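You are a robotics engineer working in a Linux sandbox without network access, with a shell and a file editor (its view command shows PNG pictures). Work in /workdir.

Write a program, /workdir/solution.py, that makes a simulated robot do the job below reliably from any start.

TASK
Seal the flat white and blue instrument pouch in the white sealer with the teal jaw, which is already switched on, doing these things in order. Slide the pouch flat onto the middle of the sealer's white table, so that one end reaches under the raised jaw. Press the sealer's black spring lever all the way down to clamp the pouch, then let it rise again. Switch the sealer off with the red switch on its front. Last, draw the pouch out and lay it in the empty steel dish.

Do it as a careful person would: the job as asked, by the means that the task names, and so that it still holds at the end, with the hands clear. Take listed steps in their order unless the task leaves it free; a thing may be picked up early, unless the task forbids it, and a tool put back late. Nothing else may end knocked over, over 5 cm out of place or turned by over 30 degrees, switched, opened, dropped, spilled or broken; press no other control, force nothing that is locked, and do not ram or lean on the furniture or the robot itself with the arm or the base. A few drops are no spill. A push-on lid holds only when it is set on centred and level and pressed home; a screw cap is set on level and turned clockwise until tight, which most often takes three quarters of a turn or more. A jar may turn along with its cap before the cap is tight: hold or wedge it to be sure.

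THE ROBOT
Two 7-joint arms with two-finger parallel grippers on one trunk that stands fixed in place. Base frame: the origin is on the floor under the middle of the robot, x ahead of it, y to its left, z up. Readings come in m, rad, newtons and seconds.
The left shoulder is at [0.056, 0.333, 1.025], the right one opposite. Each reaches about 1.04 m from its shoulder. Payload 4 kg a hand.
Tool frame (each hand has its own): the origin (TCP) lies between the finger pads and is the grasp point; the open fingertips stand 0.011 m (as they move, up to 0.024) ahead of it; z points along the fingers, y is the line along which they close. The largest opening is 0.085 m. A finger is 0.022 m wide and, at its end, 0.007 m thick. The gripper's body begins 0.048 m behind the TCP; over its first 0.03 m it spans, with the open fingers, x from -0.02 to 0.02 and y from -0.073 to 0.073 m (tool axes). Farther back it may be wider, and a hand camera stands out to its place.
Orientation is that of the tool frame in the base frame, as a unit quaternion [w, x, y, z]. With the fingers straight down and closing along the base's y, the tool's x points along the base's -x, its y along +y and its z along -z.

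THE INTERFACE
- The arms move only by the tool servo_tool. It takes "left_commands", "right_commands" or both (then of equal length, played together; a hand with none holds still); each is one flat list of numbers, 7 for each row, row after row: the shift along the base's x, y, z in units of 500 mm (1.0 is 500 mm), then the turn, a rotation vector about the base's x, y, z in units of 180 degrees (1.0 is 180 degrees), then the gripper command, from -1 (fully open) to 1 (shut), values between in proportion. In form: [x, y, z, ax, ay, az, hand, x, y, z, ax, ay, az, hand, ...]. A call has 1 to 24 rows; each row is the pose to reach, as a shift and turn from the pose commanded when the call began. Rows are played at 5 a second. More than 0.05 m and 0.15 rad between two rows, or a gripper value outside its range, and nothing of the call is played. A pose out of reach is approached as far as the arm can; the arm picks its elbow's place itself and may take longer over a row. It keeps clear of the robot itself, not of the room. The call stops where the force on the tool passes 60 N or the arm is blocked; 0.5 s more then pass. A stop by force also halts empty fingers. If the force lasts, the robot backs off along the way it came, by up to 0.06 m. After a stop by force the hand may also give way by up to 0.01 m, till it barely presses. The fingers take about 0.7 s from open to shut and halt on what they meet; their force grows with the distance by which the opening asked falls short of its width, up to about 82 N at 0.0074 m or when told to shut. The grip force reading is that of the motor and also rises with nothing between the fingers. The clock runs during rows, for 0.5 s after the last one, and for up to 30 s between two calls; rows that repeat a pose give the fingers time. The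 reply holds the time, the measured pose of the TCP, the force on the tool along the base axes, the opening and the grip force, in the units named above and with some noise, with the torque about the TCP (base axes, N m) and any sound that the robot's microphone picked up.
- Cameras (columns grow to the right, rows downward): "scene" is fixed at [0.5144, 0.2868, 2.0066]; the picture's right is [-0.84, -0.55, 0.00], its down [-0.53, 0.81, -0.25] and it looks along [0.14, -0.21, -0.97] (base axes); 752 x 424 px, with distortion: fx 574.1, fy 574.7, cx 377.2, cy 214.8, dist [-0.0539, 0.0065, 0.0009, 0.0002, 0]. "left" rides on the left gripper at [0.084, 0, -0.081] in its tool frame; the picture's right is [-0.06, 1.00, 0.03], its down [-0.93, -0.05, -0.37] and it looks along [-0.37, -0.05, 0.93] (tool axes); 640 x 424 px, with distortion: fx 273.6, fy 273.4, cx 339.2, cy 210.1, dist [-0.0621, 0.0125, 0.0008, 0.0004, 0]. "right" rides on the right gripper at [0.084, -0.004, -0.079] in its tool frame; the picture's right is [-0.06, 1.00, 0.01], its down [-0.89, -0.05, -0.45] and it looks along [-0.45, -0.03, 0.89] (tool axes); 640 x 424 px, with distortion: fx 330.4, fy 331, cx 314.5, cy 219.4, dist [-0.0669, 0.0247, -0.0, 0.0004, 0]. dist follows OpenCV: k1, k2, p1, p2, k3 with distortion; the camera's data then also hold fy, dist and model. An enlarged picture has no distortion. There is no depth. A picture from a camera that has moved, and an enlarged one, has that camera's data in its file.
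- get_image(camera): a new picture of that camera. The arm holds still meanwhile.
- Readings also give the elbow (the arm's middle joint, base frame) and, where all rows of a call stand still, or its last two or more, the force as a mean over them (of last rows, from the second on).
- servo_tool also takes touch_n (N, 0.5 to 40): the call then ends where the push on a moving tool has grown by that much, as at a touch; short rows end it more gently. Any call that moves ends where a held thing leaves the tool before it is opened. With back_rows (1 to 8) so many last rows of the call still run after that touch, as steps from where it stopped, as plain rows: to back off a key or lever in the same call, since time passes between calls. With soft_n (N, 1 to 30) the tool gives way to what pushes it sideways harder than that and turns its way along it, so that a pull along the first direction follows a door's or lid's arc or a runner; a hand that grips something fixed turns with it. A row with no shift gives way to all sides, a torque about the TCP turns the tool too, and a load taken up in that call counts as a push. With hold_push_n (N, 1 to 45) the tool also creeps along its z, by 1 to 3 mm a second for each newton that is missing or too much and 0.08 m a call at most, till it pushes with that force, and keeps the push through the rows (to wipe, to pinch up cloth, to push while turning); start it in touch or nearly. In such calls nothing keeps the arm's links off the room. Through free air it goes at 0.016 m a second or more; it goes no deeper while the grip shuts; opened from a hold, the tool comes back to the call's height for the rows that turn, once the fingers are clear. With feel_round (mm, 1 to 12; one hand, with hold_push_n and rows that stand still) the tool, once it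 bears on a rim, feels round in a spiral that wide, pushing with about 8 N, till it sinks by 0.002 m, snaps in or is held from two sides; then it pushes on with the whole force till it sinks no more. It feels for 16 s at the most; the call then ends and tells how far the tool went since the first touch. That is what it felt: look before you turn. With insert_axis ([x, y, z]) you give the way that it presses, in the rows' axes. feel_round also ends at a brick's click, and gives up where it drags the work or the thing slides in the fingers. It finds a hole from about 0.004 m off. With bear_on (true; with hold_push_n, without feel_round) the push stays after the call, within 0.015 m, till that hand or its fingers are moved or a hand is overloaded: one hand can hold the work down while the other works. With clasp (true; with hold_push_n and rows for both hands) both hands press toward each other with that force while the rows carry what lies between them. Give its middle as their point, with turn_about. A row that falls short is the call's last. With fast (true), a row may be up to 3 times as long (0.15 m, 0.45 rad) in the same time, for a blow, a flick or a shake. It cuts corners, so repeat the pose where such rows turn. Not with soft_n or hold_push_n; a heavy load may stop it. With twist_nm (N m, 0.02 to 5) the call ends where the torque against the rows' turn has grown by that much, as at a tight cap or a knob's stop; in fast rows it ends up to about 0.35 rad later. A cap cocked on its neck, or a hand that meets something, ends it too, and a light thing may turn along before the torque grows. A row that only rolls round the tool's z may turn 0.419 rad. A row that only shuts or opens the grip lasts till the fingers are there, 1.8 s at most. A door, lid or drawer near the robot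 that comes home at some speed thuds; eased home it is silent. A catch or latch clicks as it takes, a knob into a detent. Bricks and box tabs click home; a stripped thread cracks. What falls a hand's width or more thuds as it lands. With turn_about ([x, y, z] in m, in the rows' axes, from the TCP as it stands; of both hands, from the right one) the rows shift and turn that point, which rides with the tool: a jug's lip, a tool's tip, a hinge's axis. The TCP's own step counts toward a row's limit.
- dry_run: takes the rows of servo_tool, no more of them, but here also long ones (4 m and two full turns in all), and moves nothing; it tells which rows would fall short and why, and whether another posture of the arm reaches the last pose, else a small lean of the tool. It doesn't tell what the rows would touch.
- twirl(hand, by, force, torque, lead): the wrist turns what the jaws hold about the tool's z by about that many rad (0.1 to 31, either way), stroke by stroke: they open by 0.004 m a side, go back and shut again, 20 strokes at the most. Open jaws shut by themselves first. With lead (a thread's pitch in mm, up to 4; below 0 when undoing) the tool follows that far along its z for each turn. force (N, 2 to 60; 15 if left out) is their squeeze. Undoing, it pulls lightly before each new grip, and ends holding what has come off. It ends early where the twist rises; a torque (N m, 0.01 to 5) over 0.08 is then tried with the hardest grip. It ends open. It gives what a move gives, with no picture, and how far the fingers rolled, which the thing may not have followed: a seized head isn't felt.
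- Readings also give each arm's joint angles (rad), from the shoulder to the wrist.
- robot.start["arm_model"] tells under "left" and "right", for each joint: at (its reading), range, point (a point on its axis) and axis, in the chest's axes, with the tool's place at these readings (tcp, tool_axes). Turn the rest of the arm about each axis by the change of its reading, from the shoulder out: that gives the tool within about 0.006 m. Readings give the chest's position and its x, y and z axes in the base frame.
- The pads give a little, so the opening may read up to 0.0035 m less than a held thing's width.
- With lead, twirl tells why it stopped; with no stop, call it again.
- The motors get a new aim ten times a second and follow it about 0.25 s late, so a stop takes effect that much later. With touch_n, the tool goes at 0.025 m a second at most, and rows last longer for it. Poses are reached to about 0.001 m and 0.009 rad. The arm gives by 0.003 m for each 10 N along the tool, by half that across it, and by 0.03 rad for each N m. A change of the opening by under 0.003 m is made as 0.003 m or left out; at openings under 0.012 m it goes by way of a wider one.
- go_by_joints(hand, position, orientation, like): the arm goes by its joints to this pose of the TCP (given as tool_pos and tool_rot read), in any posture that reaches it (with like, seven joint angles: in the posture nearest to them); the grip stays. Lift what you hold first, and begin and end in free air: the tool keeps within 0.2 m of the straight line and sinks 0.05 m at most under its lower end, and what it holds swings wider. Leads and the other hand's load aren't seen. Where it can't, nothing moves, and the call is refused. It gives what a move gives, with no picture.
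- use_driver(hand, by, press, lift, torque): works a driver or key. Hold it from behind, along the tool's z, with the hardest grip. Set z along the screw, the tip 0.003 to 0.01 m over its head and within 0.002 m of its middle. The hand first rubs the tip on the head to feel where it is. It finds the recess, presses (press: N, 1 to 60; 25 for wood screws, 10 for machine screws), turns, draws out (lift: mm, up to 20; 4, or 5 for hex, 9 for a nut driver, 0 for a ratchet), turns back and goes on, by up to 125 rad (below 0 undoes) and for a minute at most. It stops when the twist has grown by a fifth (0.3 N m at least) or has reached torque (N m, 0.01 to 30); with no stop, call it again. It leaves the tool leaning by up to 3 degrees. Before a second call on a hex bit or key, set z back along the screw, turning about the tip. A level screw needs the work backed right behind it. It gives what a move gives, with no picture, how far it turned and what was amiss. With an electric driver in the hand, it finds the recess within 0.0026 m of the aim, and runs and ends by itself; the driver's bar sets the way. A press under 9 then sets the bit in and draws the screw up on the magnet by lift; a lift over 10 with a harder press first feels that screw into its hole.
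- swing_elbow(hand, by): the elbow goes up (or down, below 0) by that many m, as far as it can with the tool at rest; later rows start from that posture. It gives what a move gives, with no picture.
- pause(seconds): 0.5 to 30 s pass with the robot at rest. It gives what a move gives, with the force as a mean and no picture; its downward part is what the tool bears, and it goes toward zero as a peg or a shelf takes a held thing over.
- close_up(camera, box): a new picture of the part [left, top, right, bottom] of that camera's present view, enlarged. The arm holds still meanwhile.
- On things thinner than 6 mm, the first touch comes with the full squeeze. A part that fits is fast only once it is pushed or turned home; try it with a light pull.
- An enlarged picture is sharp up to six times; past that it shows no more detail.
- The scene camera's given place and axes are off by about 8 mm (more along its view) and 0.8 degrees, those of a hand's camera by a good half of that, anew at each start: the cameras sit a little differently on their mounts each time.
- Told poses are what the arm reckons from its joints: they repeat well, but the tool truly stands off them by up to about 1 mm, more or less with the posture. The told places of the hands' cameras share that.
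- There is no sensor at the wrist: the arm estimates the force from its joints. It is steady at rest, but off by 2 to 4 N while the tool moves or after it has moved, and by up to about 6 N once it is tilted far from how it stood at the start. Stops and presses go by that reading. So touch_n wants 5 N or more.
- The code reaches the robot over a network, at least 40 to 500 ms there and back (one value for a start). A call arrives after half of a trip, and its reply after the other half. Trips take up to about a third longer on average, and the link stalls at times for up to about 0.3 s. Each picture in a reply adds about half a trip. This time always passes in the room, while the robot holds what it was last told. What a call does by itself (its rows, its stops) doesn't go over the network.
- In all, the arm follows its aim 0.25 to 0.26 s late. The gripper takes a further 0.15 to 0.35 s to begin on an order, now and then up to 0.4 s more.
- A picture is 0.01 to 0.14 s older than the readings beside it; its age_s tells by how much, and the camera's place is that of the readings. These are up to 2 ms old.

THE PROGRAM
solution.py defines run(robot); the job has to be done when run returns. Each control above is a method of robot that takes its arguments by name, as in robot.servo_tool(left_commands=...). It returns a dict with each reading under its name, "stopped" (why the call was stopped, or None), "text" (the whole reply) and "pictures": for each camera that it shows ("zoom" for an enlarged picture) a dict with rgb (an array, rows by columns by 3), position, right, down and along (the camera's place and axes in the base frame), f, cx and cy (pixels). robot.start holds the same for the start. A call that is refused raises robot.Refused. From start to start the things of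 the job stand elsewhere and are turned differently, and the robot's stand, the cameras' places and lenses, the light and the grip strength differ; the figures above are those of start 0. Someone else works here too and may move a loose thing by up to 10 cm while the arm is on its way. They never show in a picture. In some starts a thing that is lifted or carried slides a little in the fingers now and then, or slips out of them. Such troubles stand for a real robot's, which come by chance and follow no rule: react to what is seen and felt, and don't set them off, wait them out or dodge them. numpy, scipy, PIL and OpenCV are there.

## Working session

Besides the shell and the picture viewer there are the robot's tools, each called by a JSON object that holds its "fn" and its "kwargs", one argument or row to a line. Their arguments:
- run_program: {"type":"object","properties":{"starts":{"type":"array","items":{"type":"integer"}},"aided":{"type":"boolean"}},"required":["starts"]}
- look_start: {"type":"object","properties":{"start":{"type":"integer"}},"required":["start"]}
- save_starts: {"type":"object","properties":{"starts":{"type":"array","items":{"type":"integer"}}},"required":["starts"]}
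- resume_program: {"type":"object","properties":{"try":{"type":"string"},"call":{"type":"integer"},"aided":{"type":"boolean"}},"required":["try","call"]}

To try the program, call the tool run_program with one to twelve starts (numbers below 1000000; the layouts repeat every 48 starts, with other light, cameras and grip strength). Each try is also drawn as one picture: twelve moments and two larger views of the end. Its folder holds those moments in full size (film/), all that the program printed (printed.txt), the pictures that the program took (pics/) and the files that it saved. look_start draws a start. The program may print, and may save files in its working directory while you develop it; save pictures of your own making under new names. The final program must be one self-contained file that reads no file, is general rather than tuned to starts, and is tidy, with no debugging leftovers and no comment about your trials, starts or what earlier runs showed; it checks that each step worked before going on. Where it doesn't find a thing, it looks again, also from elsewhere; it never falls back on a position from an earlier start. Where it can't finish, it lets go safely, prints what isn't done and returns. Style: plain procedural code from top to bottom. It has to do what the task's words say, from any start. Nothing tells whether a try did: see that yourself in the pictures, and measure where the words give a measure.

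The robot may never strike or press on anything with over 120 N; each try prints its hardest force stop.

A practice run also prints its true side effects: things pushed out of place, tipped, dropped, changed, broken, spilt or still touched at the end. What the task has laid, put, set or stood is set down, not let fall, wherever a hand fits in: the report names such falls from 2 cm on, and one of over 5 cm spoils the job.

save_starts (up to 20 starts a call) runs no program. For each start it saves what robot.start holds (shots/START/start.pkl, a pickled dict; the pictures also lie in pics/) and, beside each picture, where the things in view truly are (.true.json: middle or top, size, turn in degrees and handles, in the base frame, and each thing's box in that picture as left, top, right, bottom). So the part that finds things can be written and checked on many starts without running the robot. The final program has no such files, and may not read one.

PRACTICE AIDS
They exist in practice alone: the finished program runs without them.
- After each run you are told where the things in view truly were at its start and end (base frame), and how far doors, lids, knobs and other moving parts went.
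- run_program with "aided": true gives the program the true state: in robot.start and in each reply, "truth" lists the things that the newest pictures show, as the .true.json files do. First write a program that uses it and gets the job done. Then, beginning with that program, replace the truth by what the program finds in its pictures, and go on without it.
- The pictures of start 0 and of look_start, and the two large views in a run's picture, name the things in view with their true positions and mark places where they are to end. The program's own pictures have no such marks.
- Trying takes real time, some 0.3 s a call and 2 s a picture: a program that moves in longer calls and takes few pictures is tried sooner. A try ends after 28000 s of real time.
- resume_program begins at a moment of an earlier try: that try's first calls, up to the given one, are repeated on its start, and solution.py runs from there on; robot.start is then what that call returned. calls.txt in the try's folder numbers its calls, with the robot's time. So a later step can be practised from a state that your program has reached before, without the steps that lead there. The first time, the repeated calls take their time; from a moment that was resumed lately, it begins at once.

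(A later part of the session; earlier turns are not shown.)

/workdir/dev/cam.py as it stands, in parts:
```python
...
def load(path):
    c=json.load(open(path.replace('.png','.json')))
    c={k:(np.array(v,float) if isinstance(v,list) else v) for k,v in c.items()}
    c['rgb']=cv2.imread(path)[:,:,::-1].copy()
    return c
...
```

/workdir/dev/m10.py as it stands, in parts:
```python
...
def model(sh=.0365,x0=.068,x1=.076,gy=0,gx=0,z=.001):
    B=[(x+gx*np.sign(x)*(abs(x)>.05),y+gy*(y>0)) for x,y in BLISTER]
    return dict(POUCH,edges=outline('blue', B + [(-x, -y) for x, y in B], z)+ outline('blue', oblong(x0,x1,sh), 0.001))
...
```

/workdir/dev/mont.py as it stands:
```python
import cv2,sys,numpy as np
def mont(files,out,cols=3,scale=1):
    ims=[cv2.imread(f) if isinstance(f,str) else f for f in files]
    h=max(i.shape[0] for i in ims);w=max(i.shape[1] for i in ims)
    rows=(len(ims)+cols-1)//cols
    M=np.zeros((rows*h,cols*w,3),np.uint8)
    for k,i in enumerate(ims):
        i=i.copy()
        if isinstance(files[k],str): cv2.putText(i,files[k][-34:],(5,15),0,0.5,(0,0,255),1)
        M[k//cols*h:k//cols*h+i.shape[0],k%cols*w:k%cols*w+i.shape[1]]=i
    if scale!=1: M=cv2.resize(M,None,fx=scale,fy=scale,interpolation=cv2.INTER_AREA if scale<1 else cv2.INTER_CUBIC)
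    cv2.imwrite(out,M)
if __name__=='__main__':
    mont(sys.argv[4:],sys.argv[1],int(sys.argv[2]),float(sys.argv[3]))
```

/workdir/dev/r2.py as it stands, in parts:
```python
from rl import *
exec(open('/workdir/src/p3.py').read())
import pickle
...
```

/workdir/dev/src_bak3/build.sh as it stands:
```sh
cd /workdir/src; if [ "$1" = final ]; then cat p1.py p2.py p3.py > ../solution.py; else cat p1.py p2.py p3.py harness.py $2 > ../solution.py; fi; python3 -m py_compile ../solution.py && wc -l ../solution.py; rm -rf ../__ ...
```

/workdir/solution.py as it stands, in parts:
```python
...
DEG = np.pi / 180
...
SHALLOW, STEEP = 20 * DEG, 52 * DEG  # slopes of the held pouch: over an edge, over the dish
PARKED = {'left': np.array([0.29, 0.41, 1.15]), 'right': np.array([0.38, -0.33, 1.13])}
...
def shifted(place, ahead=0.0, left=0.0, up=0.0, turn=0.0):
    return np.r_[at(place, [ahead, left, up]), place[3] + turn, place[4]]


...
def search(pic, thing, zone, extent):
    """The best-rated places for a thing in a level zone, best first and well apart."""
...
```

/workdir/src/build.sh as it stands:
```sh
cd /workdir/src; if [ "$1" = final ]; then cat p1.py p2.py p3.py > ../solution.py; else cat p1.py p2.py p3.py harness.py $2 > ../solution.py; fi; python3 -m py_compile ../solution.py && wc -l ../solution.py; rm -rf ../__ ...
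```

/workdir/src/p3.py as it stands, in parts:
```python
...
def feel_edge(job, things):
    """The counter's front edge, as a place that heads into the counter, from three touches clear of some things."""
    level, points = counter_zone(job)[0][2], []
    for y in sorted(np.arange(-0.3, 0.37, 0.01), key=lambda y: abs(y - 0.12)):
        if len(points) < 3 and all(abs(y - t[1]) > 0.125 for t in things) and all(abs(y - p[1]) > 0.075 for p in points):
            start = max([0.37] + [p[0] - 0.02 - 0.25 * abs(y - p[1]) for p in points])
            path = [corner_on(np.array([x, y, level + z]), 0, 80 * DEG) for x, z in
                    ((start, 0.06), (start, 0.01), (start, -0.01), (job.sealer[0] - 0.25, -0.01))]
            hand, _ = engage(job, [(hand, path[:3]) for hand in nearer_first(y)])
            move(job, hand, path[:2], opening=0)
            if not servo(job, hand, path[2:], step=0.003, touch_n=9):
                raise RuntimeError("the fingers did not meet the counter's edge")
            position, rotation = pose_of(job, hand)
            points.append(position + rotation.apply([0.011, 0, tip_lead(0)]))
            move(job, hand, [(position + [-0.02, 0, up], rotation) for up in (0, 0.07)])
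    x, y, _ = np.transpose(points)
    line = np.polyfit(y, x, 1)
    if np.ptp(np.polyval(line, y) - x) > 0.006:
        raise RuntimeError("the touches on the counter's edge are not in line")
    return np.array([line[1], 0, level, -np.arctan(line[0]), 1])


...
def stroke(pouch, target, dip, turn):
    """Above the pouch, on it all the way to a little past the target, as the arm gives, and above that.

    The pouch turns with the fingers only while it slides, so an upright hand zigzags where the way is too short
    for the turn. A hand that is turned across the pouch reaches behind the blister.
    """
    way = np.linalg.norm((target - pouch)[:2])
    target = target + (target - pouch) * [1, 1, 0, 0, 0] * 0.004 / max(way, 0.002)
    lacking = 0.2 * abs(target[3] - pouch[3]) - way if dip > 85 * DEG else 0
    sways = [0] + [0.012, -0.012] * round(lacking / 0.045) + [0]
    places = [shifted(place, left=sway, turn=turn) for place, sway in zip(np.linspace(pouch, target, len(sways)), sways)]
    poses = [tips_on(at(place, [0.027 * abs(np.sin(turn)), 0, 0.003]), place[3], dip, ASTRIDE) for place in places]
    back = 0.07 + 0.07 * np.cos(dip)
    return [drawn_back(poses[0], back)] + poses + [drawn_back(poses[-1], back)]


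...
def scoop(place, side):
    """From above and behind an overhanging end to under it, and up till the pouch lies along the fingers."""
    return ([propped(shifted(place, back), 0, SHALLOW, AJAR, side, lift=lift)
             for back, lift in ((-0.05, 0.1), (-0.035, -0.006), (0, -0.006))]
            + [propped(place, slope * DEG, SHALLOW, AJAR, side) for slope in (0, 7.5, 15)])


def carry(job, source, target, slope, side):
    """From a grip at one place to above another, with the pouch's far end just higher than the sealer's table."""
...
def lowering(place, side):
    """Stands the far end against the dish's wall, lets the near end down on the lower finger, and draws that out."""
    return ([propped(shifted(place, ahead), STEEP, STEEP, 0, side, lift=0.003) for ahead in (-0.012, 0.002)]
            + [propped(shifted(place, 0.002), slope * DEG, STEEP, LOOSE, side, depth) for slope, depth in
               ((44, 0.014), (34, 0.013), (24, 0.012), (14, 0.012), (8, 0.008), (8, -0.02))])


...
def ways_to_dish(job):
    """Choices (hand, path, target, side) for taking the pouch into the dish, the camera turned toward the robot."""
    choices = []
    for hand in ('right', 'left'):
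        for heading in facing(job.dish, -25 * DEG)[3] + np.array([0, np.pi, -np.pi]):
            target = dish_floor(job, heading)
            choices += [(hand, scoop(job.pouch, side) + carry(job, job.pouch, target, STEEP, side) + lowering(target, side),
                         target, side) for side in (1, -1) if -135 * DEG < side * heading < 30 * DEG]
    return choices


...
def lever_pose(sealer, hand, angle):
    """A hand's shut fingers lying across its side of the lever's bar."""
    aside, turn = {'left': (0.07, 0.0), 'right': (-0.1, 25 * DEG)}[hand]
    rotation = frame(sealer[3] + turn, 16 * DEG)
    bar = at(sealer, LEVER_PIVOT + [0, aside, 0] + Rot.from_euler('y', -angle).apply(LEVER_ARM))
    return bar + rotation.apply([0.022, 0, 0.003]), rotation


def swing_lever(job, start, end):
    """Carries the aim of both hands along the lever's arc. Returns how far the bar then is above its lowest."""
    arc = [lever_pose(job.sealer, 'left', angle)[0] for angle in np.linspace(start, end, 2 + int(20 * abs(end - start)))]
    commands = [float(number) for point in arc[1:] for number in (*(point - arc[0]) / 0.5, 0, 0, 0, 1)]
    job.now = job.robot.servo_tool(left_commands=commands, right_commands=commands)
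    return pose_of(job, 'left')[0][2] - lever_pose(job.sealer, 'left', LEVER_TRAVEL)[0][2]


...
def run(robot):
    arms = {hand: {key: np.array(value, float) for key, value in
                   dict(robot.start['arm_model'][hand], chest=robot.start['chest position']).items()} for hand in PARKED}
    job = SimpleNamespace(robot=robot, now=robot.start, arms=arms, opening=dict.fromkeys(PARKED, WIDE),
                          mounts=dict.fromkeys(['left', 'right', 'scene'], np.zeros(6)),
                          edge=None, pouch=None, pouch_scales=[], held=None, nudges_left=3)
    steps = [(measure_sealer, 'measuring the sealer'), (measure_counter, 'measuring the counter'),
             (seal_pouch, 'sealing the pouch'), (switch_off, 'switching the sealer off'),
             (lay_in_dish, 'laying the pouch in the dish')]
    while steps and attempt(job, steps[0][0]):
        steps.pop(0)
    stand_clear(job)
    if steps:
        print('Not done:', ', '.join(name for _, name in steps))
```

```bash
cd /workdir; python3 - <<'E'
p='src/p3.py'; s=open(p).read()
def rep(a,b):
    global s
    assert s.count(a)==1,a
    s=s.replace(a,b)
rep("""        if len(points) < 3 and all(abs(y - t[1]) > 0.125 for t in things) and all(abs(y - p[1]) > 0.075 for p in points):
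""","""        free = all(abs(y - t[1]) > 0.125 for t in things) and all(abs(y - p[1]) > 0.075 for p in points)
        if free and len(points) < 3:
""")
rep("""    places = [shifted(place, left=sway, turn=turn) for place, sway in zip(np.linspace(pouch, target, len(sways)), sways)]
""","""    line = np.linspace(pouch, target, len(sways))
    places = [shifted(place, left=sway, turn=turn) for place, sway in zip(line, sways)]
""")
rep("""            choices += [(hand, scoop(job.pouch, side) + carry(job, job.pouch, target, STEEP, side) + lowering(target, side),
                         target, side) for side in (1, -1) if -135 * DEG < side * heading < 30 * DEG]
""","""            for side in (1, -1):
                if -135 * DEG < side * heading < 30 * DEG:
                    path = scoop(job.pouch, side) + carry(job, job.pouch, target, STEEP, side) + lowering(target, side)
                    choices.append((hand, path, target, side))
""")
rep("""    arc = [lever_pose(job.sealer, 'left', angle)[0] for angle in np.linspace(start, end, 2 + int(20 * abs(end - start)))]
""","""    angles = np.linspace(start, end, 2 + int(20 * abs(end - start)))
    arc = [lever_pose(job.sealer, 'left', angle)[0] for angle in angles]
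""")
rep("""    arms = {hand: {key: np.array(value, float) for key, value in
                   dict(robot.start['arm_model'][hand], chest=robot.start['chest position']).items()} for hand in PARKED}
""","""    models = {hand: dict(robot.start['arm_model'][hand], chest=robot.start['chest position']) for hand in PARKED}
    arms = {hand: {key: np.array(value, float) for key, value in model.items()} for hand, model in models.items()}
""")
open(p,'w').write(s)
E
sh src/build.sh final; awk 'length>120{print FNR": "length}' solution.py; python3 -m pyflakes solution.py 2>&1 | head; python3 - <<'E'
import ast,re
s=open('/workdir/solution.py').read(); t=ast.parse(s)
names=[n.name for n in t.body if isinstance(n,ast.FunctionDef)]+[x.id for n in t.body if isinstance(n,ast.Assign) for g in n.targets for x in ast.walk(g) if isinstance(x,ast.Name)]
used={x.id for x in ast.walk(t) if isinstance(x,ast.Name) and isinstance(x.ctx,ast.Load)}
print('unused',[n for n in names if n not in used])
print([l for l in s.split('\n') if re.search(r'truth|open\(|print\(|pickle|json',l)])
E
rm -rf dev/src_bak4; cp -r src dev/src_bak4
```

```text
1046 ../solution.py
python3.13: No module named pyflakes
unused ['run']
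["            print(f'{step.__name__}: {trouble}')", "        print('Not done:', ', '.join(name for _, name in steps))"]
```

{"fn": "run_program", "kwargs": {
  "starts": [36,37,38,39,40,41],
  "aided": false
}}

```text
start 36: the program ran to its end; ended at 449 s after 215 calls; force stops 0; side effects: none; picture: runs/042_start36/film.png
truly, at the start (base frame, m): instrument pouch middle [0.626, 0.088, 0.862], turned -90.0 degrees; sealer table top [0.885, 0.186, 0.908], turned -92.0 degrees; sealer lever middle [0.946, 0.184, 0.983], turned to -0.0 degrees (shut 0.0, open 28.0); pouch sealer power switch middle [0.774, 0.114, 0.886], turned to 12.0 degrees (shut -12.0, open 12.0); instrument dish middle [0.695, -0.079, 0.866], turned 128.0 degrees
truly, at the end (base frame, m): instrument pouch middle [0.703, -0.09, 0.866], turned -142.0 degrees; sealer table top [0.885, 0.186, 0.908], turned -92.0 degrees; sealer lever middle [0.946, 0.184, 0.983], turned to -0.0 degrees (shut 0.0, open 28.0); pouch sealer power switch middle [0.774, 0.114, 0.885], turned to -12.0 degrees (shut -12.0, open 12.0); instrument dish middle [0.703, -0.089, 0.866], turned 128.0 degrees; sponge middle [0.722, -0.374, 0.874]
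truly, parts that move: sealer lever turns from 0 (shut) to 28 (open) degrees: -0 at the start, -0 to 27.4 on the way, -0 at the end; pouch sealer power switch turns from -12 (shut) to 12 (open) degrees: 12 at the start, -12 to 12 on the way, -12 at the end; autoclave power switch turns from -12 (shut) to 12 (open) degrees: -12 at the start, -12 to -12 on the way, -12 at the end; autoclave vent valve turns from 0 (shut) to 90 (open) degrees: 0 at the start, 0 to 0 on the way, 0 at the end; cleaning drawer slides from 0 (shut) to 450 (open) mm: 0 at the start, 0 to 0 on the way, 0 at the end; ultrasonic bath lid turns from 0 (shut) to 100 (open) degrees: -0 at the start, -0 to -0 on the way, -0 at the end; ultrasonic bath start button slides from 0 (shut) to 3 (open) mm: -0 at the start, -0 to -0 on the way, -0 at the end; glove drawer slides from 0 (shut) to 450 (open) mm: 0 at the start, 0 to 0 on the way, 0 at the end

start 37: the program ran to its end; ended at 409 s after 198 calls; force stops 0; side effects: none; picture: runs/042_start37/film.png
truly, at the start (base frame, m): instrument pouch middle [0.604, 0.189, 0.87], turned -67.0 degrees; sealer table top [0.849, 0.096, 0.915], turned -93.0 degrees; sealer lever middle [0.91, 0.092, 0.991], turned to -0.0 degrees (shut 0.0, open 28.0); pouch sealer power switch middle [0.736, 0.027, 0.894], turned to 12.0 degrees (shut -12.0, open 12.0); instrument dish middle [0.618, -0.258, 0.873], turned -10.0 degrees
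truly, at the end (base frame, m): instrument pouch middle [0.619, -0.262, 0.874], turned -100.0 degrees; sealer table top [0.849, 0.096, 0.915], turned -93.0 degrees; sealer lever middle [0.91, 0.092, 0.991], turned to -0.0 degrees (shut 0.0, open 28.0); pouch sealer power switch middle [0.736, 0.027, 0.893], turned to -12.0 degrees (shut -12.0, open 12.0); instrument dish middle [0.618, -0.258, 0.873], turned -10.0 degrees; autoclave vent valve middle [0.625, 0.479, 0.95], turned to 0.0 degrees (shut 0.0, open 90.0); sponge middle [0.702, -0.465, 0.882]
truly, parts that move: sealer lever turns from 0 (shut) to 28 (open) degrees: -0 at the start, -0 to 27.4 on the way, -0 at the end; pouch sealer power switch turns from -12 (shut) to 12 (open) degrees: 12 at the start, -12 to 12 on the way, -12 at the end; autoclave power switch turns from -12 (shut) to 12 (open) degrees: -12 at the start, -12 to -12 on the way, -12 at the end; autoclave vent valve turns from 0 (shut) to 90 (open) degrees: 0 at the start, 0 to 0 on the way, 0 at the end; cleaning drawer slides from 0 (shut) to 450 (open) mm: 0 at the start, 0 to 0 on the way, 0 at the end; ultrasonic bath lid turns from 0 (shut) to 100 (open) degrees: -0 at the start, -0 to -0 on the way, -0 at the end; ultrasonic bath start button slides from 0 (shut) to 3 (open) mm: -0 at the start, -0 to -0 on the way, -0 at the end; glove drawer slides from 0 (shut) to 450 (open) mm: 0 at the start, 0 to 0 on the way, 0 at the end

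start 38: the program ran to its end; ended at 459 s after 214 calls; force stops 0; side effects: none; picture: runs/042_start38/film.png
truly, at the start (base frame, m): instrument pouch middle [0.616, 0.032, 0.874], turned 18.0 degrees; sealer table top [0.838, 0.317, 0.92], turned -89.0 degrees; sealer lever middle [0.899, 0.318, 0.995], turned to -0.0 degrees (shut 0.0, open 28.0); pouch sealer power switch middle [0.731, 0.239, 0.898], turned to 12.0 degrees (shut -12.0, open 12.0); instrument dish middle [0.623, -0.277, 0.878], turned -88.0 degrees
truly, at the end (base frame, m): instrument pouch middle [0.619, -0.288, 0.878], turned 2.0 degrees; sealer table top [0.838, 0.317, 0.92], turned -89.0 degrees; sealer lever middle [0.899, 0.318, 0.995], turned to -0.0 degrees (shut 0.0, open 28.0); pouch sealer power switch middle [0.731, 0.239, 0.897], turned to -12.0 degrees (shut -12.0, open 12.0); instrument dish middle [0.623, -0.287, 0.878], turned -88.0 degrees; autoclave vent valve middle [0.565, 0.601, 0.955], turned to 0.0 degrees (shut 0.0, open 90.0)
truly, parts that move: sealer lever turns from 0 (shut) to 28 (open) degrees: -0 at the start, -0 to 27.4 on the way, -0 at the end; pouch sealer power switch turns from -12 (shut) to 12 (open) degrees: 12 at the start, -12 to 12 on the way, -12 at the end; autoclave start button slides from 0 (shut) to 3 (open) mm: -0 at the start, -0 to -0 on the way, -0 at the end; autoclave vent valve turns from 0 (shut) to 90 (open) degrees: 0 at the start, 0 to 0 on the way, 0 at the end; cleaning drawer slides from 0 (shut) to 450 (open) mm: 0 at the start, 0 to 0 on the way, 0 at the end; ultrasonic bath lid turns from 0 (shut) to 100 (open) degrees: -0 at the start, -0 to -0 on the way, -0 at the end; glove drawer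 slides from 0 (shut) to 450 (open) mm: 0 at the start, 0 to 0 on the way, 0 at the end; ultrasonic bath start button slides from 0 (shut) to 3 (open) mm: -0 at the start, -0 to -0 on the way, -0 at the end

start 39: the program ran to its end; ended at 450 s after 201 calls; force stops 0; side effects: none; picture: runs/042_start39/film.png
truly, at the start (base frame, m): instrument pouch middle [0.527, 0.014, 0.855], turned 172.0 degrees; sealer table top [0.843, 0.156, 0.901], turned -92.0 degrees; sealer lever middle [0.904, 0.153, 0.976], turned to -0.0 degrees (shut 0.0, open 28.0); pouch sealer power switch middle [0.731, 0.085, 0.879], turned to 12.0 degrees (shut -12.0, open 12.0); instrument dish middle [0.676, -0.185, 0.859], turned 96.0 degrees
truly, at the end (base frame, m): instrument pouch middle [0.672, -0.174, 0.859], turned -174.0 degrees; sealer table top [0.843, 0.156, 0.901], turned -92.0 degrees; sealer lever middle [0.904, 0.153, 0.976], turned to -0.0 degrees (shut 0.0, open 28.0); pouch sealer power switch middle [0.731, 0.085, 0.878], turned to -12.0 degrees (shut -12.0, open 12.0); instrument dish middle [0.674, -0.176, 0.859], turned 96.0 degrees; sponge middle [0.627, -0.35, 0.867]; autoclave vent valve middle [0.613, 0.536, 0.936], turned to 0.0 degrees (shut 0.0, open 90.0)
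truly, parts that move: sealer lever turns from 0 (shut) to 28 (open) degrees: -0 at the start, -0 to 27.4 on the way, -0 at the end; pouch sealer power switch turns from -12 (shut) to 12 (open) degrees: 12 at the start, -12 to 12 on the way, -12 at the end; autoclave start button slides from 0 (shut) to 3 (open) mm: -0 at the start, -0 to -0 on the way, -0 at the end; autoclave vent valve turns from 0 (shut) to 90 (open) degrees: 0 at the start, 0 to 0 on the way, 0 at the end; cleaning drawer slides from 0 (shut) to 450 (open) mm: 0 at the start, 0 to 0 on the way, 0 at the end; ultrasonic bath lid turns from 0 (shut) to 100 (open) degrees: -0 at the start, -0 to -0 on the way, -0 at the end; ultrasonic bath start button slides from 0 (shut) to 3 (open) mm: -0 at the start, -0 to -0 on the way, -0 at the end; glove drawer slides from 0 (shut) to 450 (open) mm: 0 at the start, 0 to 0 on the way, 0 at the end

start 40: the program ran to its end; ended at 436 s after 212 calls; force stops 0; side effects: none; picture: runs/042_start40/film.png
truly, at the start (base frame, m): instrument pouch middle [0.646, 0.201, 0.857], turned -102.0 degrees; sealer table top [0.891, -0.017, 0.903], turned -93.0 degrees; sealer lever middle [0.952, -0.021, 0.978], turned to -0.0 degrees (shut 0.0, open 28.0); pouch sealer power switch middle [0.779, -0.086, 0.881], turned to 12.0 degrees (shut -12.0, open 12.0); instrument dish middle [0.665, -0.216, 0.861], turned 83.0 degrees
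truly, at the end (base frame, m): instrument pouch middle [0.664, -0.21, 0.861], turned -8.0 degrees; sealer table top [0.891, -0.017, 0.903], turned -93.0 degrees; sealer lever middle [0.952, -0.021, 0.978], turned to -0.0 degrees (shut 0.0, open 28.0); pouch sealer power switch middle [0.779, -0.086, 0.88], turned to -12.0 degrees (shut -12.0, open 12.0); instrument dish middle [0.665, -0.212, 0.861], turned 83.0 degrees; autoclave vent valve middle [0.633, 0.388, 0.938], turned to 0.0 degrees (shut 0.0, open 90.0); autoclave door middle [0.65, 0.588, 0.994], turned to 0.0 degrees (shut 0.0, open 105.0)
truly, parts that move: sealer lever turns from 0 (shut) to 28 (open) degrees: -0 at the start, -0 to 27.4 on the way, -0 at the end; pouch sealer power switch turns from -12 (shut) to 12 (open) degrees: 12 at the start, -12 to 12 on the way, -12 at the end; autoclave vent valve turns from 0 (shut) to 90 (open) degrees: 0 at the start, 0 to 0 on the way, 0 at the end; autoclave door turns from 0 (shut) to 105 (open) degrees: 0 at the start, 0 to 0 on the way, 0 at the end; cleaning drawer slides from 0 (shut) to 450 (open) mm: 0 at the start, 0 to 0 on the way, 0 at the end; ultrasonic bath lid turns from 0 (shut) to 100 (open) degrees: -0 at the start, -0 to -0 on the way, -0 at the end; ultrasonic bath start button slides from 0 (shut) to 3 (open) mm: -0 at the start, -0 to -0 on the way, -0 at the end; glove drawer slides from 0 (shut) to 450 (open) mm: 0 at the start, 0 to 0 on the way, 0 at the end

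start 41: the program ran to its end; ended at 411 s after 195 calls; force stops 0; side effects: none; picture: runs/042_start41/film.png
truly, at the start (base frame, m): instrument pouch middle [0.636, 0.041, 0.867], turned 154.0 degrees; sealer table top [0.872, 0.159, 0.913], turned -92.0 degrees; sealer lever middle [0.933, 0.157, 0.988], turned to -0.0 degrees (shut 0.0, open 28.0); pouch sealer power switch middle [0.761, 0.088, 0.891], turned to 12.0 degrees (shut -12.0, open 12.0); instrument dish middle [0.526, -0.161, 0.871], turned -108.0 degrees
truly, at the end (base frame, m): instrument pouch middle [0.528, -0.149, 0.871], turned 163.0 degrees; sealer table top [0.872, 0.159, 0.913], turned -92.0 degrees; sealer lever middle [0.933, 0.157, 0.988], turned to -0.0 degrees (shut 0.0, open 28.0); pouch sealer power switch middle [0.761, 0.088, 0.89], turned to -12.0 degrees (shut -12.0, open 12.0); instrument dish middle [0.531, -0.15, 0.871], turned -106.0 degrees; sponge middle [0.629, -0.364, 0.879]; autoclave vent valve middle [0.639, 0.537, 0.948], turned to 0.0 degrees (shut 0.0, open 90.0)
truly, parts that move: sealer lever turns from 0 (shut) to 28 (open) degrees: -0 at the start, -0 to 27.1 on the way, -0 at the end; pouch sealer power switch turns from -12 (shut) to 12 (open) degrees: 12 at the start, -12 to 12 on the way, -12 at the end; autoclave start button slides from 0 (shut) to 3 (open) mm: -0 at the start, -0 to -0 on the way, -0 at the end; autoclave power switch turns from -12 (shut) to 12 (open) degrees: -12 at the start, -12 to -12 on the way, -12 at the end; autoclave vent valve turns from 0 (shut) to 90 (open) degrees: 0 at the start, 0 to 0 on the way, 0 at the end; cleaning drawer slides from 0 (shut) to 450 (open) mm: 0 at the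 start, 0 to 0 on the way, 0 at the end; ultrasonic bath lid turns from 0 (shut) to 100 (open) degrees: -0 at the start, -0 to -0 on the way, -0 at the end; ultrasonic bath start button slides from 0 (shut) to 3 (open) mm: -0 at the start, -0 to -0 on the way, -0 at the end
```

```bash
cd /workdir/dev; cat > fin.py <<'E'
import sys,glob,json,cv2,numpy as np
from mont import mont
ims=[];end=[]
for d in sorted(glob.glob(f'/workdir/runs/{sys.argv[1]}*')):
    F=sorted(glob.glob(d+'/pics/*.png'))
    def dip(f): return np.degrees(np.arcsin(-json.load(open(f[:-3]+'json'))['along'][2]))
    L=[f for f in F if f.endswith('_left.png') and '/000_' not in f]
    p0=np.array(json.load(open(L[0][:-3]+'json'))['position'])
    V=[f for f in L[1:] if abs(dip(f)-dip(L[0]))<0.8 and np.linalg.norm(np.array(json.load(open(f[:-3]+'json'))['position'])-p0)<0.05]
    for f,o in ((V[-1],ims),([f for f in F if 'zoom' in f][-1],end)):
        im=cv2.resize(cv2.imread(f),(480,318)); cv2.putText(im,d.split('_')[-1]+' '+f.split('/')[-1],(5,310),0,0.6,(0,0,255),2); o.append(im)
    print(d[14:],repr(open(d+'/printed.txt').read()))
mont(ims+end,'/workdir/view/a.png',3)
E
python3 fin.py 042; sed -n '/get_image/!p' ../runs/042_start41/calls.txt | wc -l; head -3 ../runs/042_start41/calls.txt
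```

```text
042_start36 ''
042_start37 ''
042_start38 ''
042_start39 ''
042_start40 ''
042_start41 ''
164
1 2.3 s servo_tool
2 6.8 s servo_tool
3 6.9 s get_image
```

View /workdir/view/a.png

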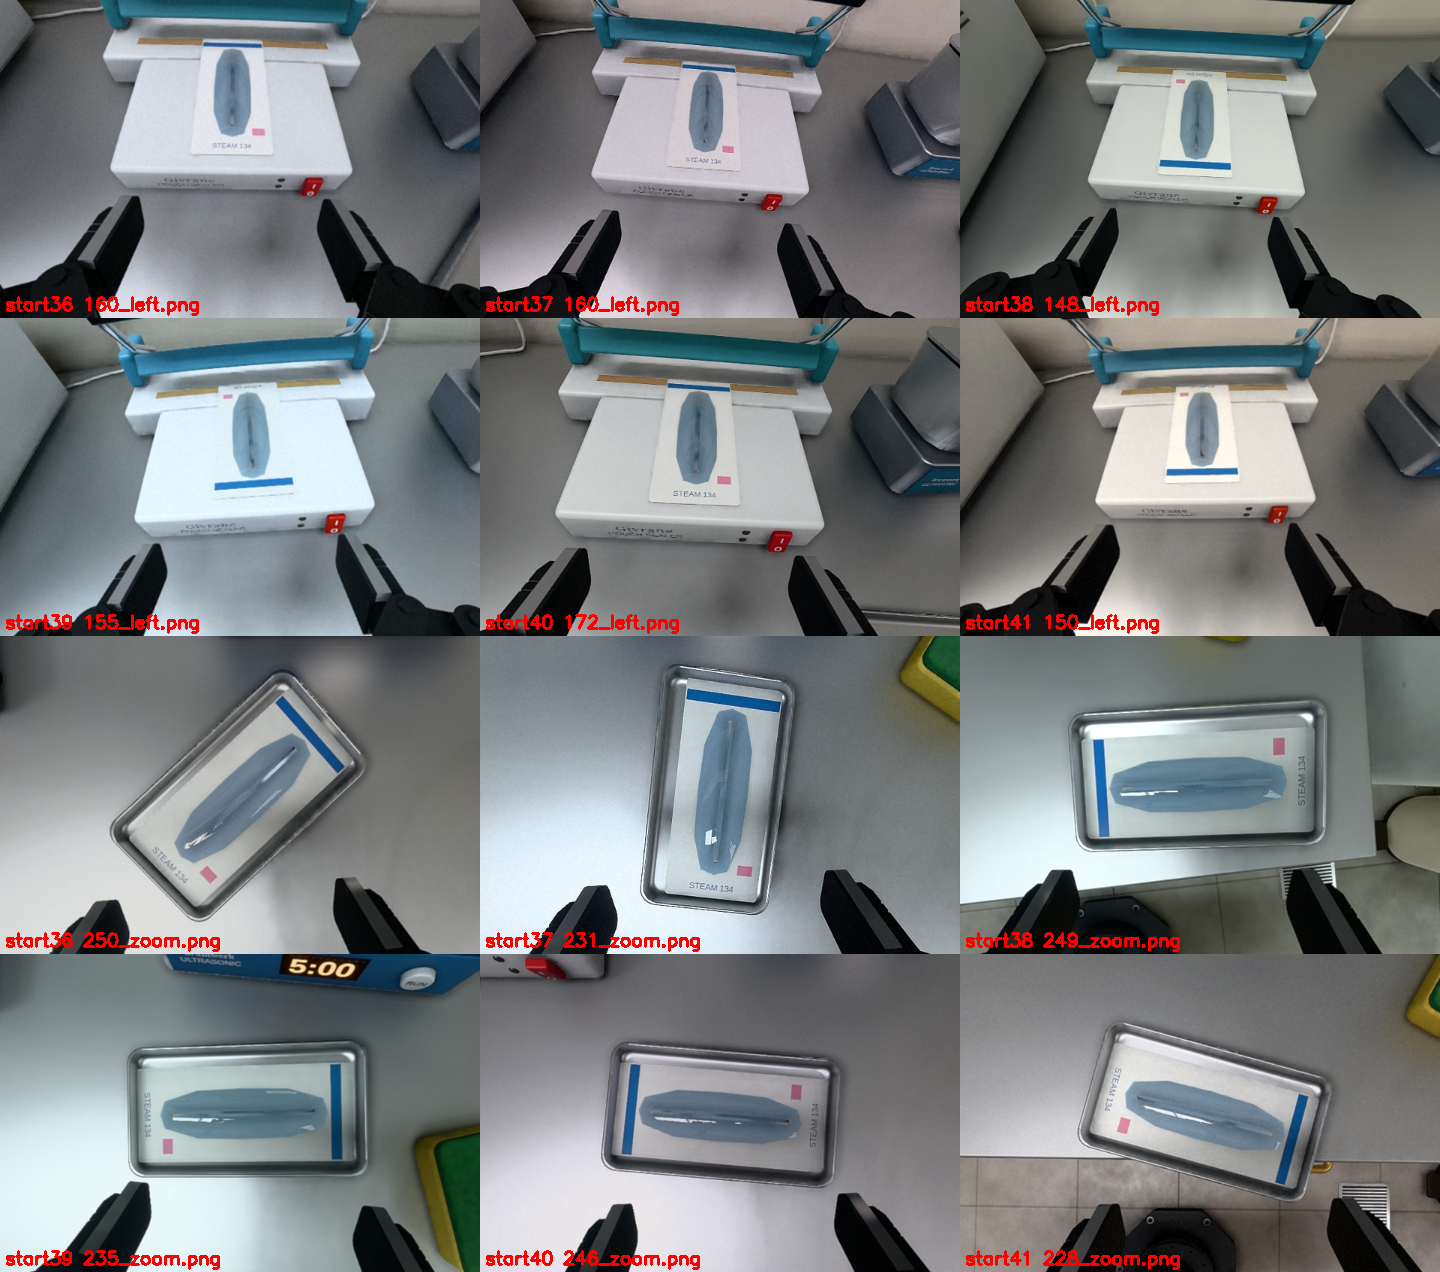

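{"fn": "run_program", "kwargs": {
  "starts": [42,43,44,45,46,47],
  "aided": false
}}

```text
start 42: the program ran to its end; ended at 477 s after 234 calls; force stops 0; side effects: none; picture: runs/043_start42/film.png
truly, at the start (base frame, m): instrument pouch middle [0.6, 0.326, 0.855], turned -15.0 degrees; sealer table top [0.846, 0.18, 0.9], turned -91.0 degrees; sealer lever middle [0.906, 0.179, 0.976], turned to -0.0 degrees (shut 0.0, open 28.0); pouch sealer power switch middle [0.735, 0.108, 0.879], turned to 12.0 degrees (shut -12.0, open 12.0); instrument dish middle [0.521, -0.108, 0.859], turned 112.0 degrees; autoclave power switch middle [0.614, 0.581, 1.02], turned to -12.0 degrees (shut -12.0, open 12.0); autoclave vent valve middle [0.608, 0.556, 0.936], turned to 0.0 degrees (shut 0.0, open 90.0)
truly, at the end (base frame, m): instrument pouch middle [0.522, -0.109, 0.859], turned -158.0 degrees; sealer table top [0.846, 0.18, 0.9], turned -91.0 degrees; sealer lever middle [0.907, 0.179, 0.976], turned to -0.0 degrees (shut 0.0, open 28.0); pouch sealer power switch middle [0.736, 0.108, 0.878], turned to -12.0 degrees (shut -12.0, open 12.0); instrument dish middle [0.522, -0.108, 0.859], turned 112.0 degrees; sponge middle [0.601, -0.366, 0.867]; autoclave vent valve middle [0.608, 0.556, 0.936], turned to 0.0 degrees (shut 0.0, open 90.0)
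truly, parts that move: sealer lever turns from 0 (shut) to 28 (open) degrees: -0 at the start, -0 to 27.4 on the way, -0 at the end; pouch sealer power switch turns from -12 (shut) to 12 (open) degrees: 12 at the start, -12 to 12 on the way, -12 at the end; autoclave power switch turns from -12 (shut) to 12 (open) degrees: -12 at the start, -12 to -12 on the way, -12 at the end; autoclave vent valve turns from 0 (shut) to 90 (open) degrees: 0 at the start, 0 to 0 on the way, 0 at the end; cleaning drawer slides from 0 (shut) to 450 (open) mm: 0 at the start, 0 to 0 on the way, 0 at the end; ultrasonic bath lid turns from 0 (shut) to 100 (open) degrees: -0 at the start, -0 to -0 on the way, -0 at the end; ultrasonic bath start button slides from 0 (shut) to 3 (open) mm: -0 at the start, -0 to -0 on the way, -0 at the end; glove drawer slides from 0 (shut) to 450 (open) mm: 0 at the start, 0 to 0 on the way, 0 at the end

start 43: the program ran to its end; ended at 409 s after 194 calls; force stops 0; side effects: none; picture: runs/043_start43/film.png
truly, at the start (base frame, m): instrument pouch middle [0.584, 0.113, 0.862], turned -45.0 degrees; sealer table top [0.853, 0.106, 0.907], turned -101.0 degrees; sealer lever middle [0.913, 0.094, 0.982], turned to -0.0 degrees (shut 0.0, open 28.0); pouch sealer power switch middle [0.732, 0.053, 0.885], turned to 12.0 degrees (shut -12.0, open 12.0); instrument dish middle [0.559, -0.125, 0.865], turned 158.0 degrees
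truly, at the end (base frame, m): instrument pouch middle [0.559, -0.128, 0.866], turned -112.0 degrees; sealer table top [0.853, 0.106, 0.907], turned -101.0 degrees; sealer lever middle [0.913, 0.094, 0.982], turned to -0.0 degrees (shut 0.0, open 28.0); pouch sealer power switch middle [0.732, 0.053, 0.885], turned to -12.0 degrees (shut -12.0, open 12.0); instrument dish middle [0.559, -0.125, 0.865], turned 158.0 degrees; sponge middle [0.696, -0.39, 0.873]
truly, parts that move: sealer lever turns from 0 (shut) to 28 (open) degrees: -0 at the start, -0 to 27.4 on the way, -0 at the end; pouch sealer power switch turns from -12 (shut) to 12 (open) degrees: 12 at the start, -12 to 12 on the way, -12 at the end; autoclave start button slides from 0 (shut) to 3 (open) mm: -0 at the start, -0 to -0 on the way, -0 at the end; autoclave power switch turns from -12 (shut) to 12 (open) degrees: -12 at the start, -12 to -12 on the way, -12 at the end; autoclave vent valve turns from 0 (shut) to 90 (open) degrees: 0 at the start, 0 to 0 on the way, 0 at the end; cleaning drawer slides from 0 (shut) to 450 (open) mm: 0 at the start, 0 to 0 on the way, 0 at the end; ultrasonic bath lid turns from 0 (shut) to 100 (open) degrees: -0 at the start, -0 to -0 on the way, -0 at the end; ultrasonic bath start button slides from 0 (shut) to 3 (open) mm: -0 at the start, -0 to -0 on the way, -0 at the end

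start 44: the program ran to its end; ended at 434 s after 189 calls; force stops 0; side effects: none; picture: runs/043_start44/film.png
truly, at the start (base frame, m): instrument pouch middle [0.596, 0.095, 0.872], turned 156.0 degrees; sealer table top [0.833, 0.242, 0.917], turned -85.0 degrees; sealer lever middle [0.894, 0.247, 0.992], turned to -0.0 degrees (shut 0.0, open 28.0); pouch sealer power switch middle [0.731, 0.158, 0.895], turned to 12.0 degrees (shut -12.0, open 12.0); instrument dish middle [0.577, -0.095, 0.875], turned 169.0 degrees; autoclave start button middle [0.567, 0.567, 1.037], slid to -0.0 (shut 0.0, open 0.003); autoclave power switch middle [0.562, 0.617, 1.037], turned to -12.0 degrees (shut -12.0, open 12.0); autoclave vent valve middle [0.559, 0.591, 0.952], turned to 0.0 degrees (shut 0.0, open 90.0)
truly, at the end (base frame, m): instrument pouch middle [0.582, -0.096, 0.876], turned 79.0 degrees; sealer table top [0.833, 0.242, 0.917], turned -85.0 degrees; sealer lever middle [0.894, 0.247, 0.992], turned to -0.0 degrees (shut 0.0, open 28.0); pouch sealer power switch middle [0.731, 0.158, 0.895], turned to -12.0 degrees (shut -12.0, open 12.0); instrument dish middle [0.58, -0.095, 0.875], turned 169.0 degrees; autoclave vent valve middle [0.559, 0.591, 0.952], turned to 0.0 degrees (shut 0.0, open 90.0); sponge middle [0.703, -0.276, 0.883]
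truly, parts that move: sealer lever turns from 0 (shut) to 28 (open) degrees: -0 at the start, -0 to 27.4 on the way, -0 at the end; pouch sealer power switch turns from -12 (shut) to 12 (open) degrees: 12 at the start, -12 to 12 on the way, -12 at the end; autoclave start button slides from 0 (shut) to 3 (open) mm: -0 at the start, -0 to -0 on the way, -0 at the end; autoclave power switch turns from -12 (shut) to 12 (open) degrees: -12 at the start, -12 to -12 on the way, -12 at the end; autoclave vent valve turns from 0 (shut) to 90 (open) degrees: 0 at the start, 0 to 0 on the way, 0 at the end; cleaning drawer slides from 0 (shut) to 450 (open) mm: 0 at the start, 0 to 0 on the way, 0 at the end; ultrasonic bath lid turns from 0 (shut) to 100 (open) degrees: -0 at the start, -0 to -0 on the way, -0 at the end; ultrasonic bath start button slides from 0 (shut) to 3 (open) mm: -0 at the start, -0 to -0 on the way, -0 at the end

start 45: the program ran to its end; ended at 388 s after 182 calls; force stops 0; side effects: none; picture: runs/043_start45/film.png
truly, at the start (base frame, m): instrument pouch middle [0.646, -0.003, 0.873], turned -130.0 degrees; sealer table top [0.857, 0.293, 0.919], turned -91.0 degrees; sealer lever middle [0.918, 0.292, 0.994], turned to -0.0 degrees (shut 0.0, open 28.0); pouch sealer power switch middle [0.747, 0.219, 0.897], turned to 12.0 degrees (shut -12.0, open 12.0); instrument dish middle [0.654, -0.238, 0.877], turned -37.0 degrees
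truly, at the end (base frame, m): instrument pouch middle [0.659, -0.239, 0.877], turned -127.0 degrees; sealer table top [0.857, 0.293, 0.919], turned -91.0 degrees; sealer lever middle [0.918, 0.292, 0.994], turned to -0.0 degrees (shut 0.0, open 28.0); pouch sealer power switch middle [0.747, 0.219, 0.897], turned to -12.0 degrees (shut -12.0, open 12.0); instrument dish middle [0.657, -0.24, 0.877], turned -37.0 degrees; autoclave vent valve middle [0.606, 0.554, 0.954], turned to 0.0 degrees (shut 0.0, open 90.0)
truly, parts that move: sealer lever turns from 0 (shut) to 28 (open) degrees: -0 at the start, -0 to 27.4 on the way, -0 at the end; pouch sealer power switch turns from -12 (shut) to 12 (open) degrees: 12 at the start, -12 to 12 on the way, -12 at the end; autoclave start button slides from 0 (shut) to 3 (open) mm: -0 at the start, -0 to -0 on the way, -0 at the end; autoclave power switch turns from -12 (shut) to 12 (open) degrees: -12 at the start, -12 to -12 on the way, -12 at the end; autoclave vent valve turns from 0 (shut) to 90 (open) degrees: 0 at the start, 0 to 0 on the way, 0 at the end; cleaning drawer slides from 0 (shut) to 450 (open) mm: 0 at the start, 0 to 0 on the way, 0 at the end; glove drawer slides from 0 (shut) to 450 (open) mm: 0 at the start, 0 to 0 on the way, 0 at the end; ultrasonic bath lid turns from 0 (shut) to 100 (open) degrees: -0 at the start, -0 to -0 on the way, -0 at the end

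start 46: the program ran to its end; ended at 403 s after 192 calls; force stops 0; side effects: none; picture: runs/043_start46/film.png
truly, at the start (base frame, m): instrument pouch middle [0.579, 0.012, 0.861], turned 6.0 degrees; sealer table top [0.861, 0.034, 0.906], turned -96.0 degrees; sealer lever middle [0.922, 0.028, 0.982], turned to -0.0 degrees (shut 0.0, open 28.0); pouch sealer power switch middle [0.745, -0.028, 0.885], turned to 12.0 degrees (shut -12.0, open 12.0); instrument dish middle [0.599, -0.196, 0.864], turned -161.0 degrees
truly, at the end (base frame, m): instrument pouch middle [0.607, -0.192, 0.865], turned 109.0 degrees; sealer table top [0.861, 0.034, 0.906], turned -96.0 degrees; sealer lever middle [0.922, 0.028, 0.982], turned to -0.0 degrees (shut 0.0, open 28.0); pouch sealer power switch middle [0.745, -0.029, 0.884], turned to -12.0 degrees (shut -12.0, open 12.0); instrument dish middle [0.606, -0.194, 0.864], turned -161.0 degrees; autoclave vent valve middle [0.657, 0.429, 0.941], turned to 0.0 degrees (shut 0.0, open 90.0)
truly, parts that move: sealer lever turns from 0 (shut) to 28 (open) degrees: -0 at the start, -0 to 27.4 on the way, -0 at the end; pouch sealer power switch turns from -12 (shut) to 12 (open) degrees: 12 at the start, -12 to 12 on the way, -12 at the end; autoclave vent valve turns from 0 (shut) to 90 (open) degrees: 0 at the start, 0 to 0 on the way, 0 at the end; cleaning drawer slides from 0 (shut) to 450 (open) mm: 0 at the start, 0 to 0 on the way, 0 at the end; ultrasonic bath lid turns from 0 (shut) to 100 (open) degrees: -0 at the start, -0 to -0 on the way, -0 at the end; autoclave door turns from 0 (shut) to 105 (open) degrees: 0 at the start, 0 to 0 on the way, 0 at the end; ultrasonic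 bath start button slides from 0 (shut) to 3 (open) mm: -0 at the start, -0 to -0 on the way, -0 at the end

start 47: the program ran to its end; ended at 601 s after 293 calls; force stops 0; side effects: none; picture: runs/043_start47/film.png
truly, at the start (base frame, m): instrument pouch middle [0.662, 0.072, 0.858], turned -4.0 degrees; sealer table top [0.851, 0.078, 0.904], turned -96.0 degrees; sealer lever middle [0.911, 0.071, 0.979], turned to -0.0 degrees (shut 0.0, open 28.0); pouch sealer power switch middle [0.735, 0.016, 0.882], turned to 12.0 degrees (shut -12.0, open 12.0); instrument dish middle [0.511, -0.32, 0.862], turned 148.0 degrees
truly, at the end (base frame, m): instrument pouch middle [0.521, -0.329, 0.862], turned 57.0 degrees; sealer table top [0.851, 0.078, 0.904], turned -96.0 degrees; sealer lever middle [0.911, 0.071, 0.979], turned to -0.0 degrees (shut 0.0, open 28.0); instrument dish middle [0.525, -0.327, 0.862], turned 147.0 degrees; sponge middle [0.655, -0.442, 0.87]; autoclave vent valve middle [0.648, 0.473, 0.939], turned to 0.0 degrees (shut 0.0, open 90.0)
truly, parts that move: sealer lever turns from 0 (shut) to 28 (open) degrees: -0 at the start, -0 to 27.4 on the way, -0 at the end; pouch sealer power switch turns from -12 (shut) to 12 (open) degrees: 12 at the start, -12 to 12 on the way, -12 at the end; autoclave vent valve turns from 0 (shut) to 90 (open) degrees: 0 at the start, 0 to 0 on the way, 0 at the end; ultrasonic bath start button slides from 0 (shut) to 3 (open) mm: -0 at the start, -0 to -0 on the way, -0 at the end; cleaning drawer slides from 0 (shut) to 450 (open) mm: 0 at the start, 0 to 0 on the way, 0 at the end; ultrasonic bath lid turns from 0 (shut) to 100 (open) degrees: -0 at the start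, -0 to -0 on the way, -0 at the end; glove drawer slides from 0 (shut) to 450 (open) mm: 0 at the start, 0 to 0 on the way, 0 at the end; autoclave door turns from 0 (shut) to 105 (open) degrees: 0 at the start, 0 to 0 on the way, 0 at the end
lay_in_dish: the left hand fell short
lay_in_dish: the left hand was stopped (stopped in row 4 (left hand): the held thing left the tool; the commanded pose is now the measured one)
```

```bash
cd /workdir/dev; python3 fin.py 043; cp ../solution.py /workdir/dev/final_v1.py
```

```text
043_start42 ''
043_start43 ''
043_start44 ''
043_start45 ''
043_start46 ''
043_start47 'lay_in_dish: the left hand fell short\nlay_in_dish: the left hand was stopped (stopped in row 4 (left hand): the held thing left the tool; the commanded pose is now the measured one)\n'
```

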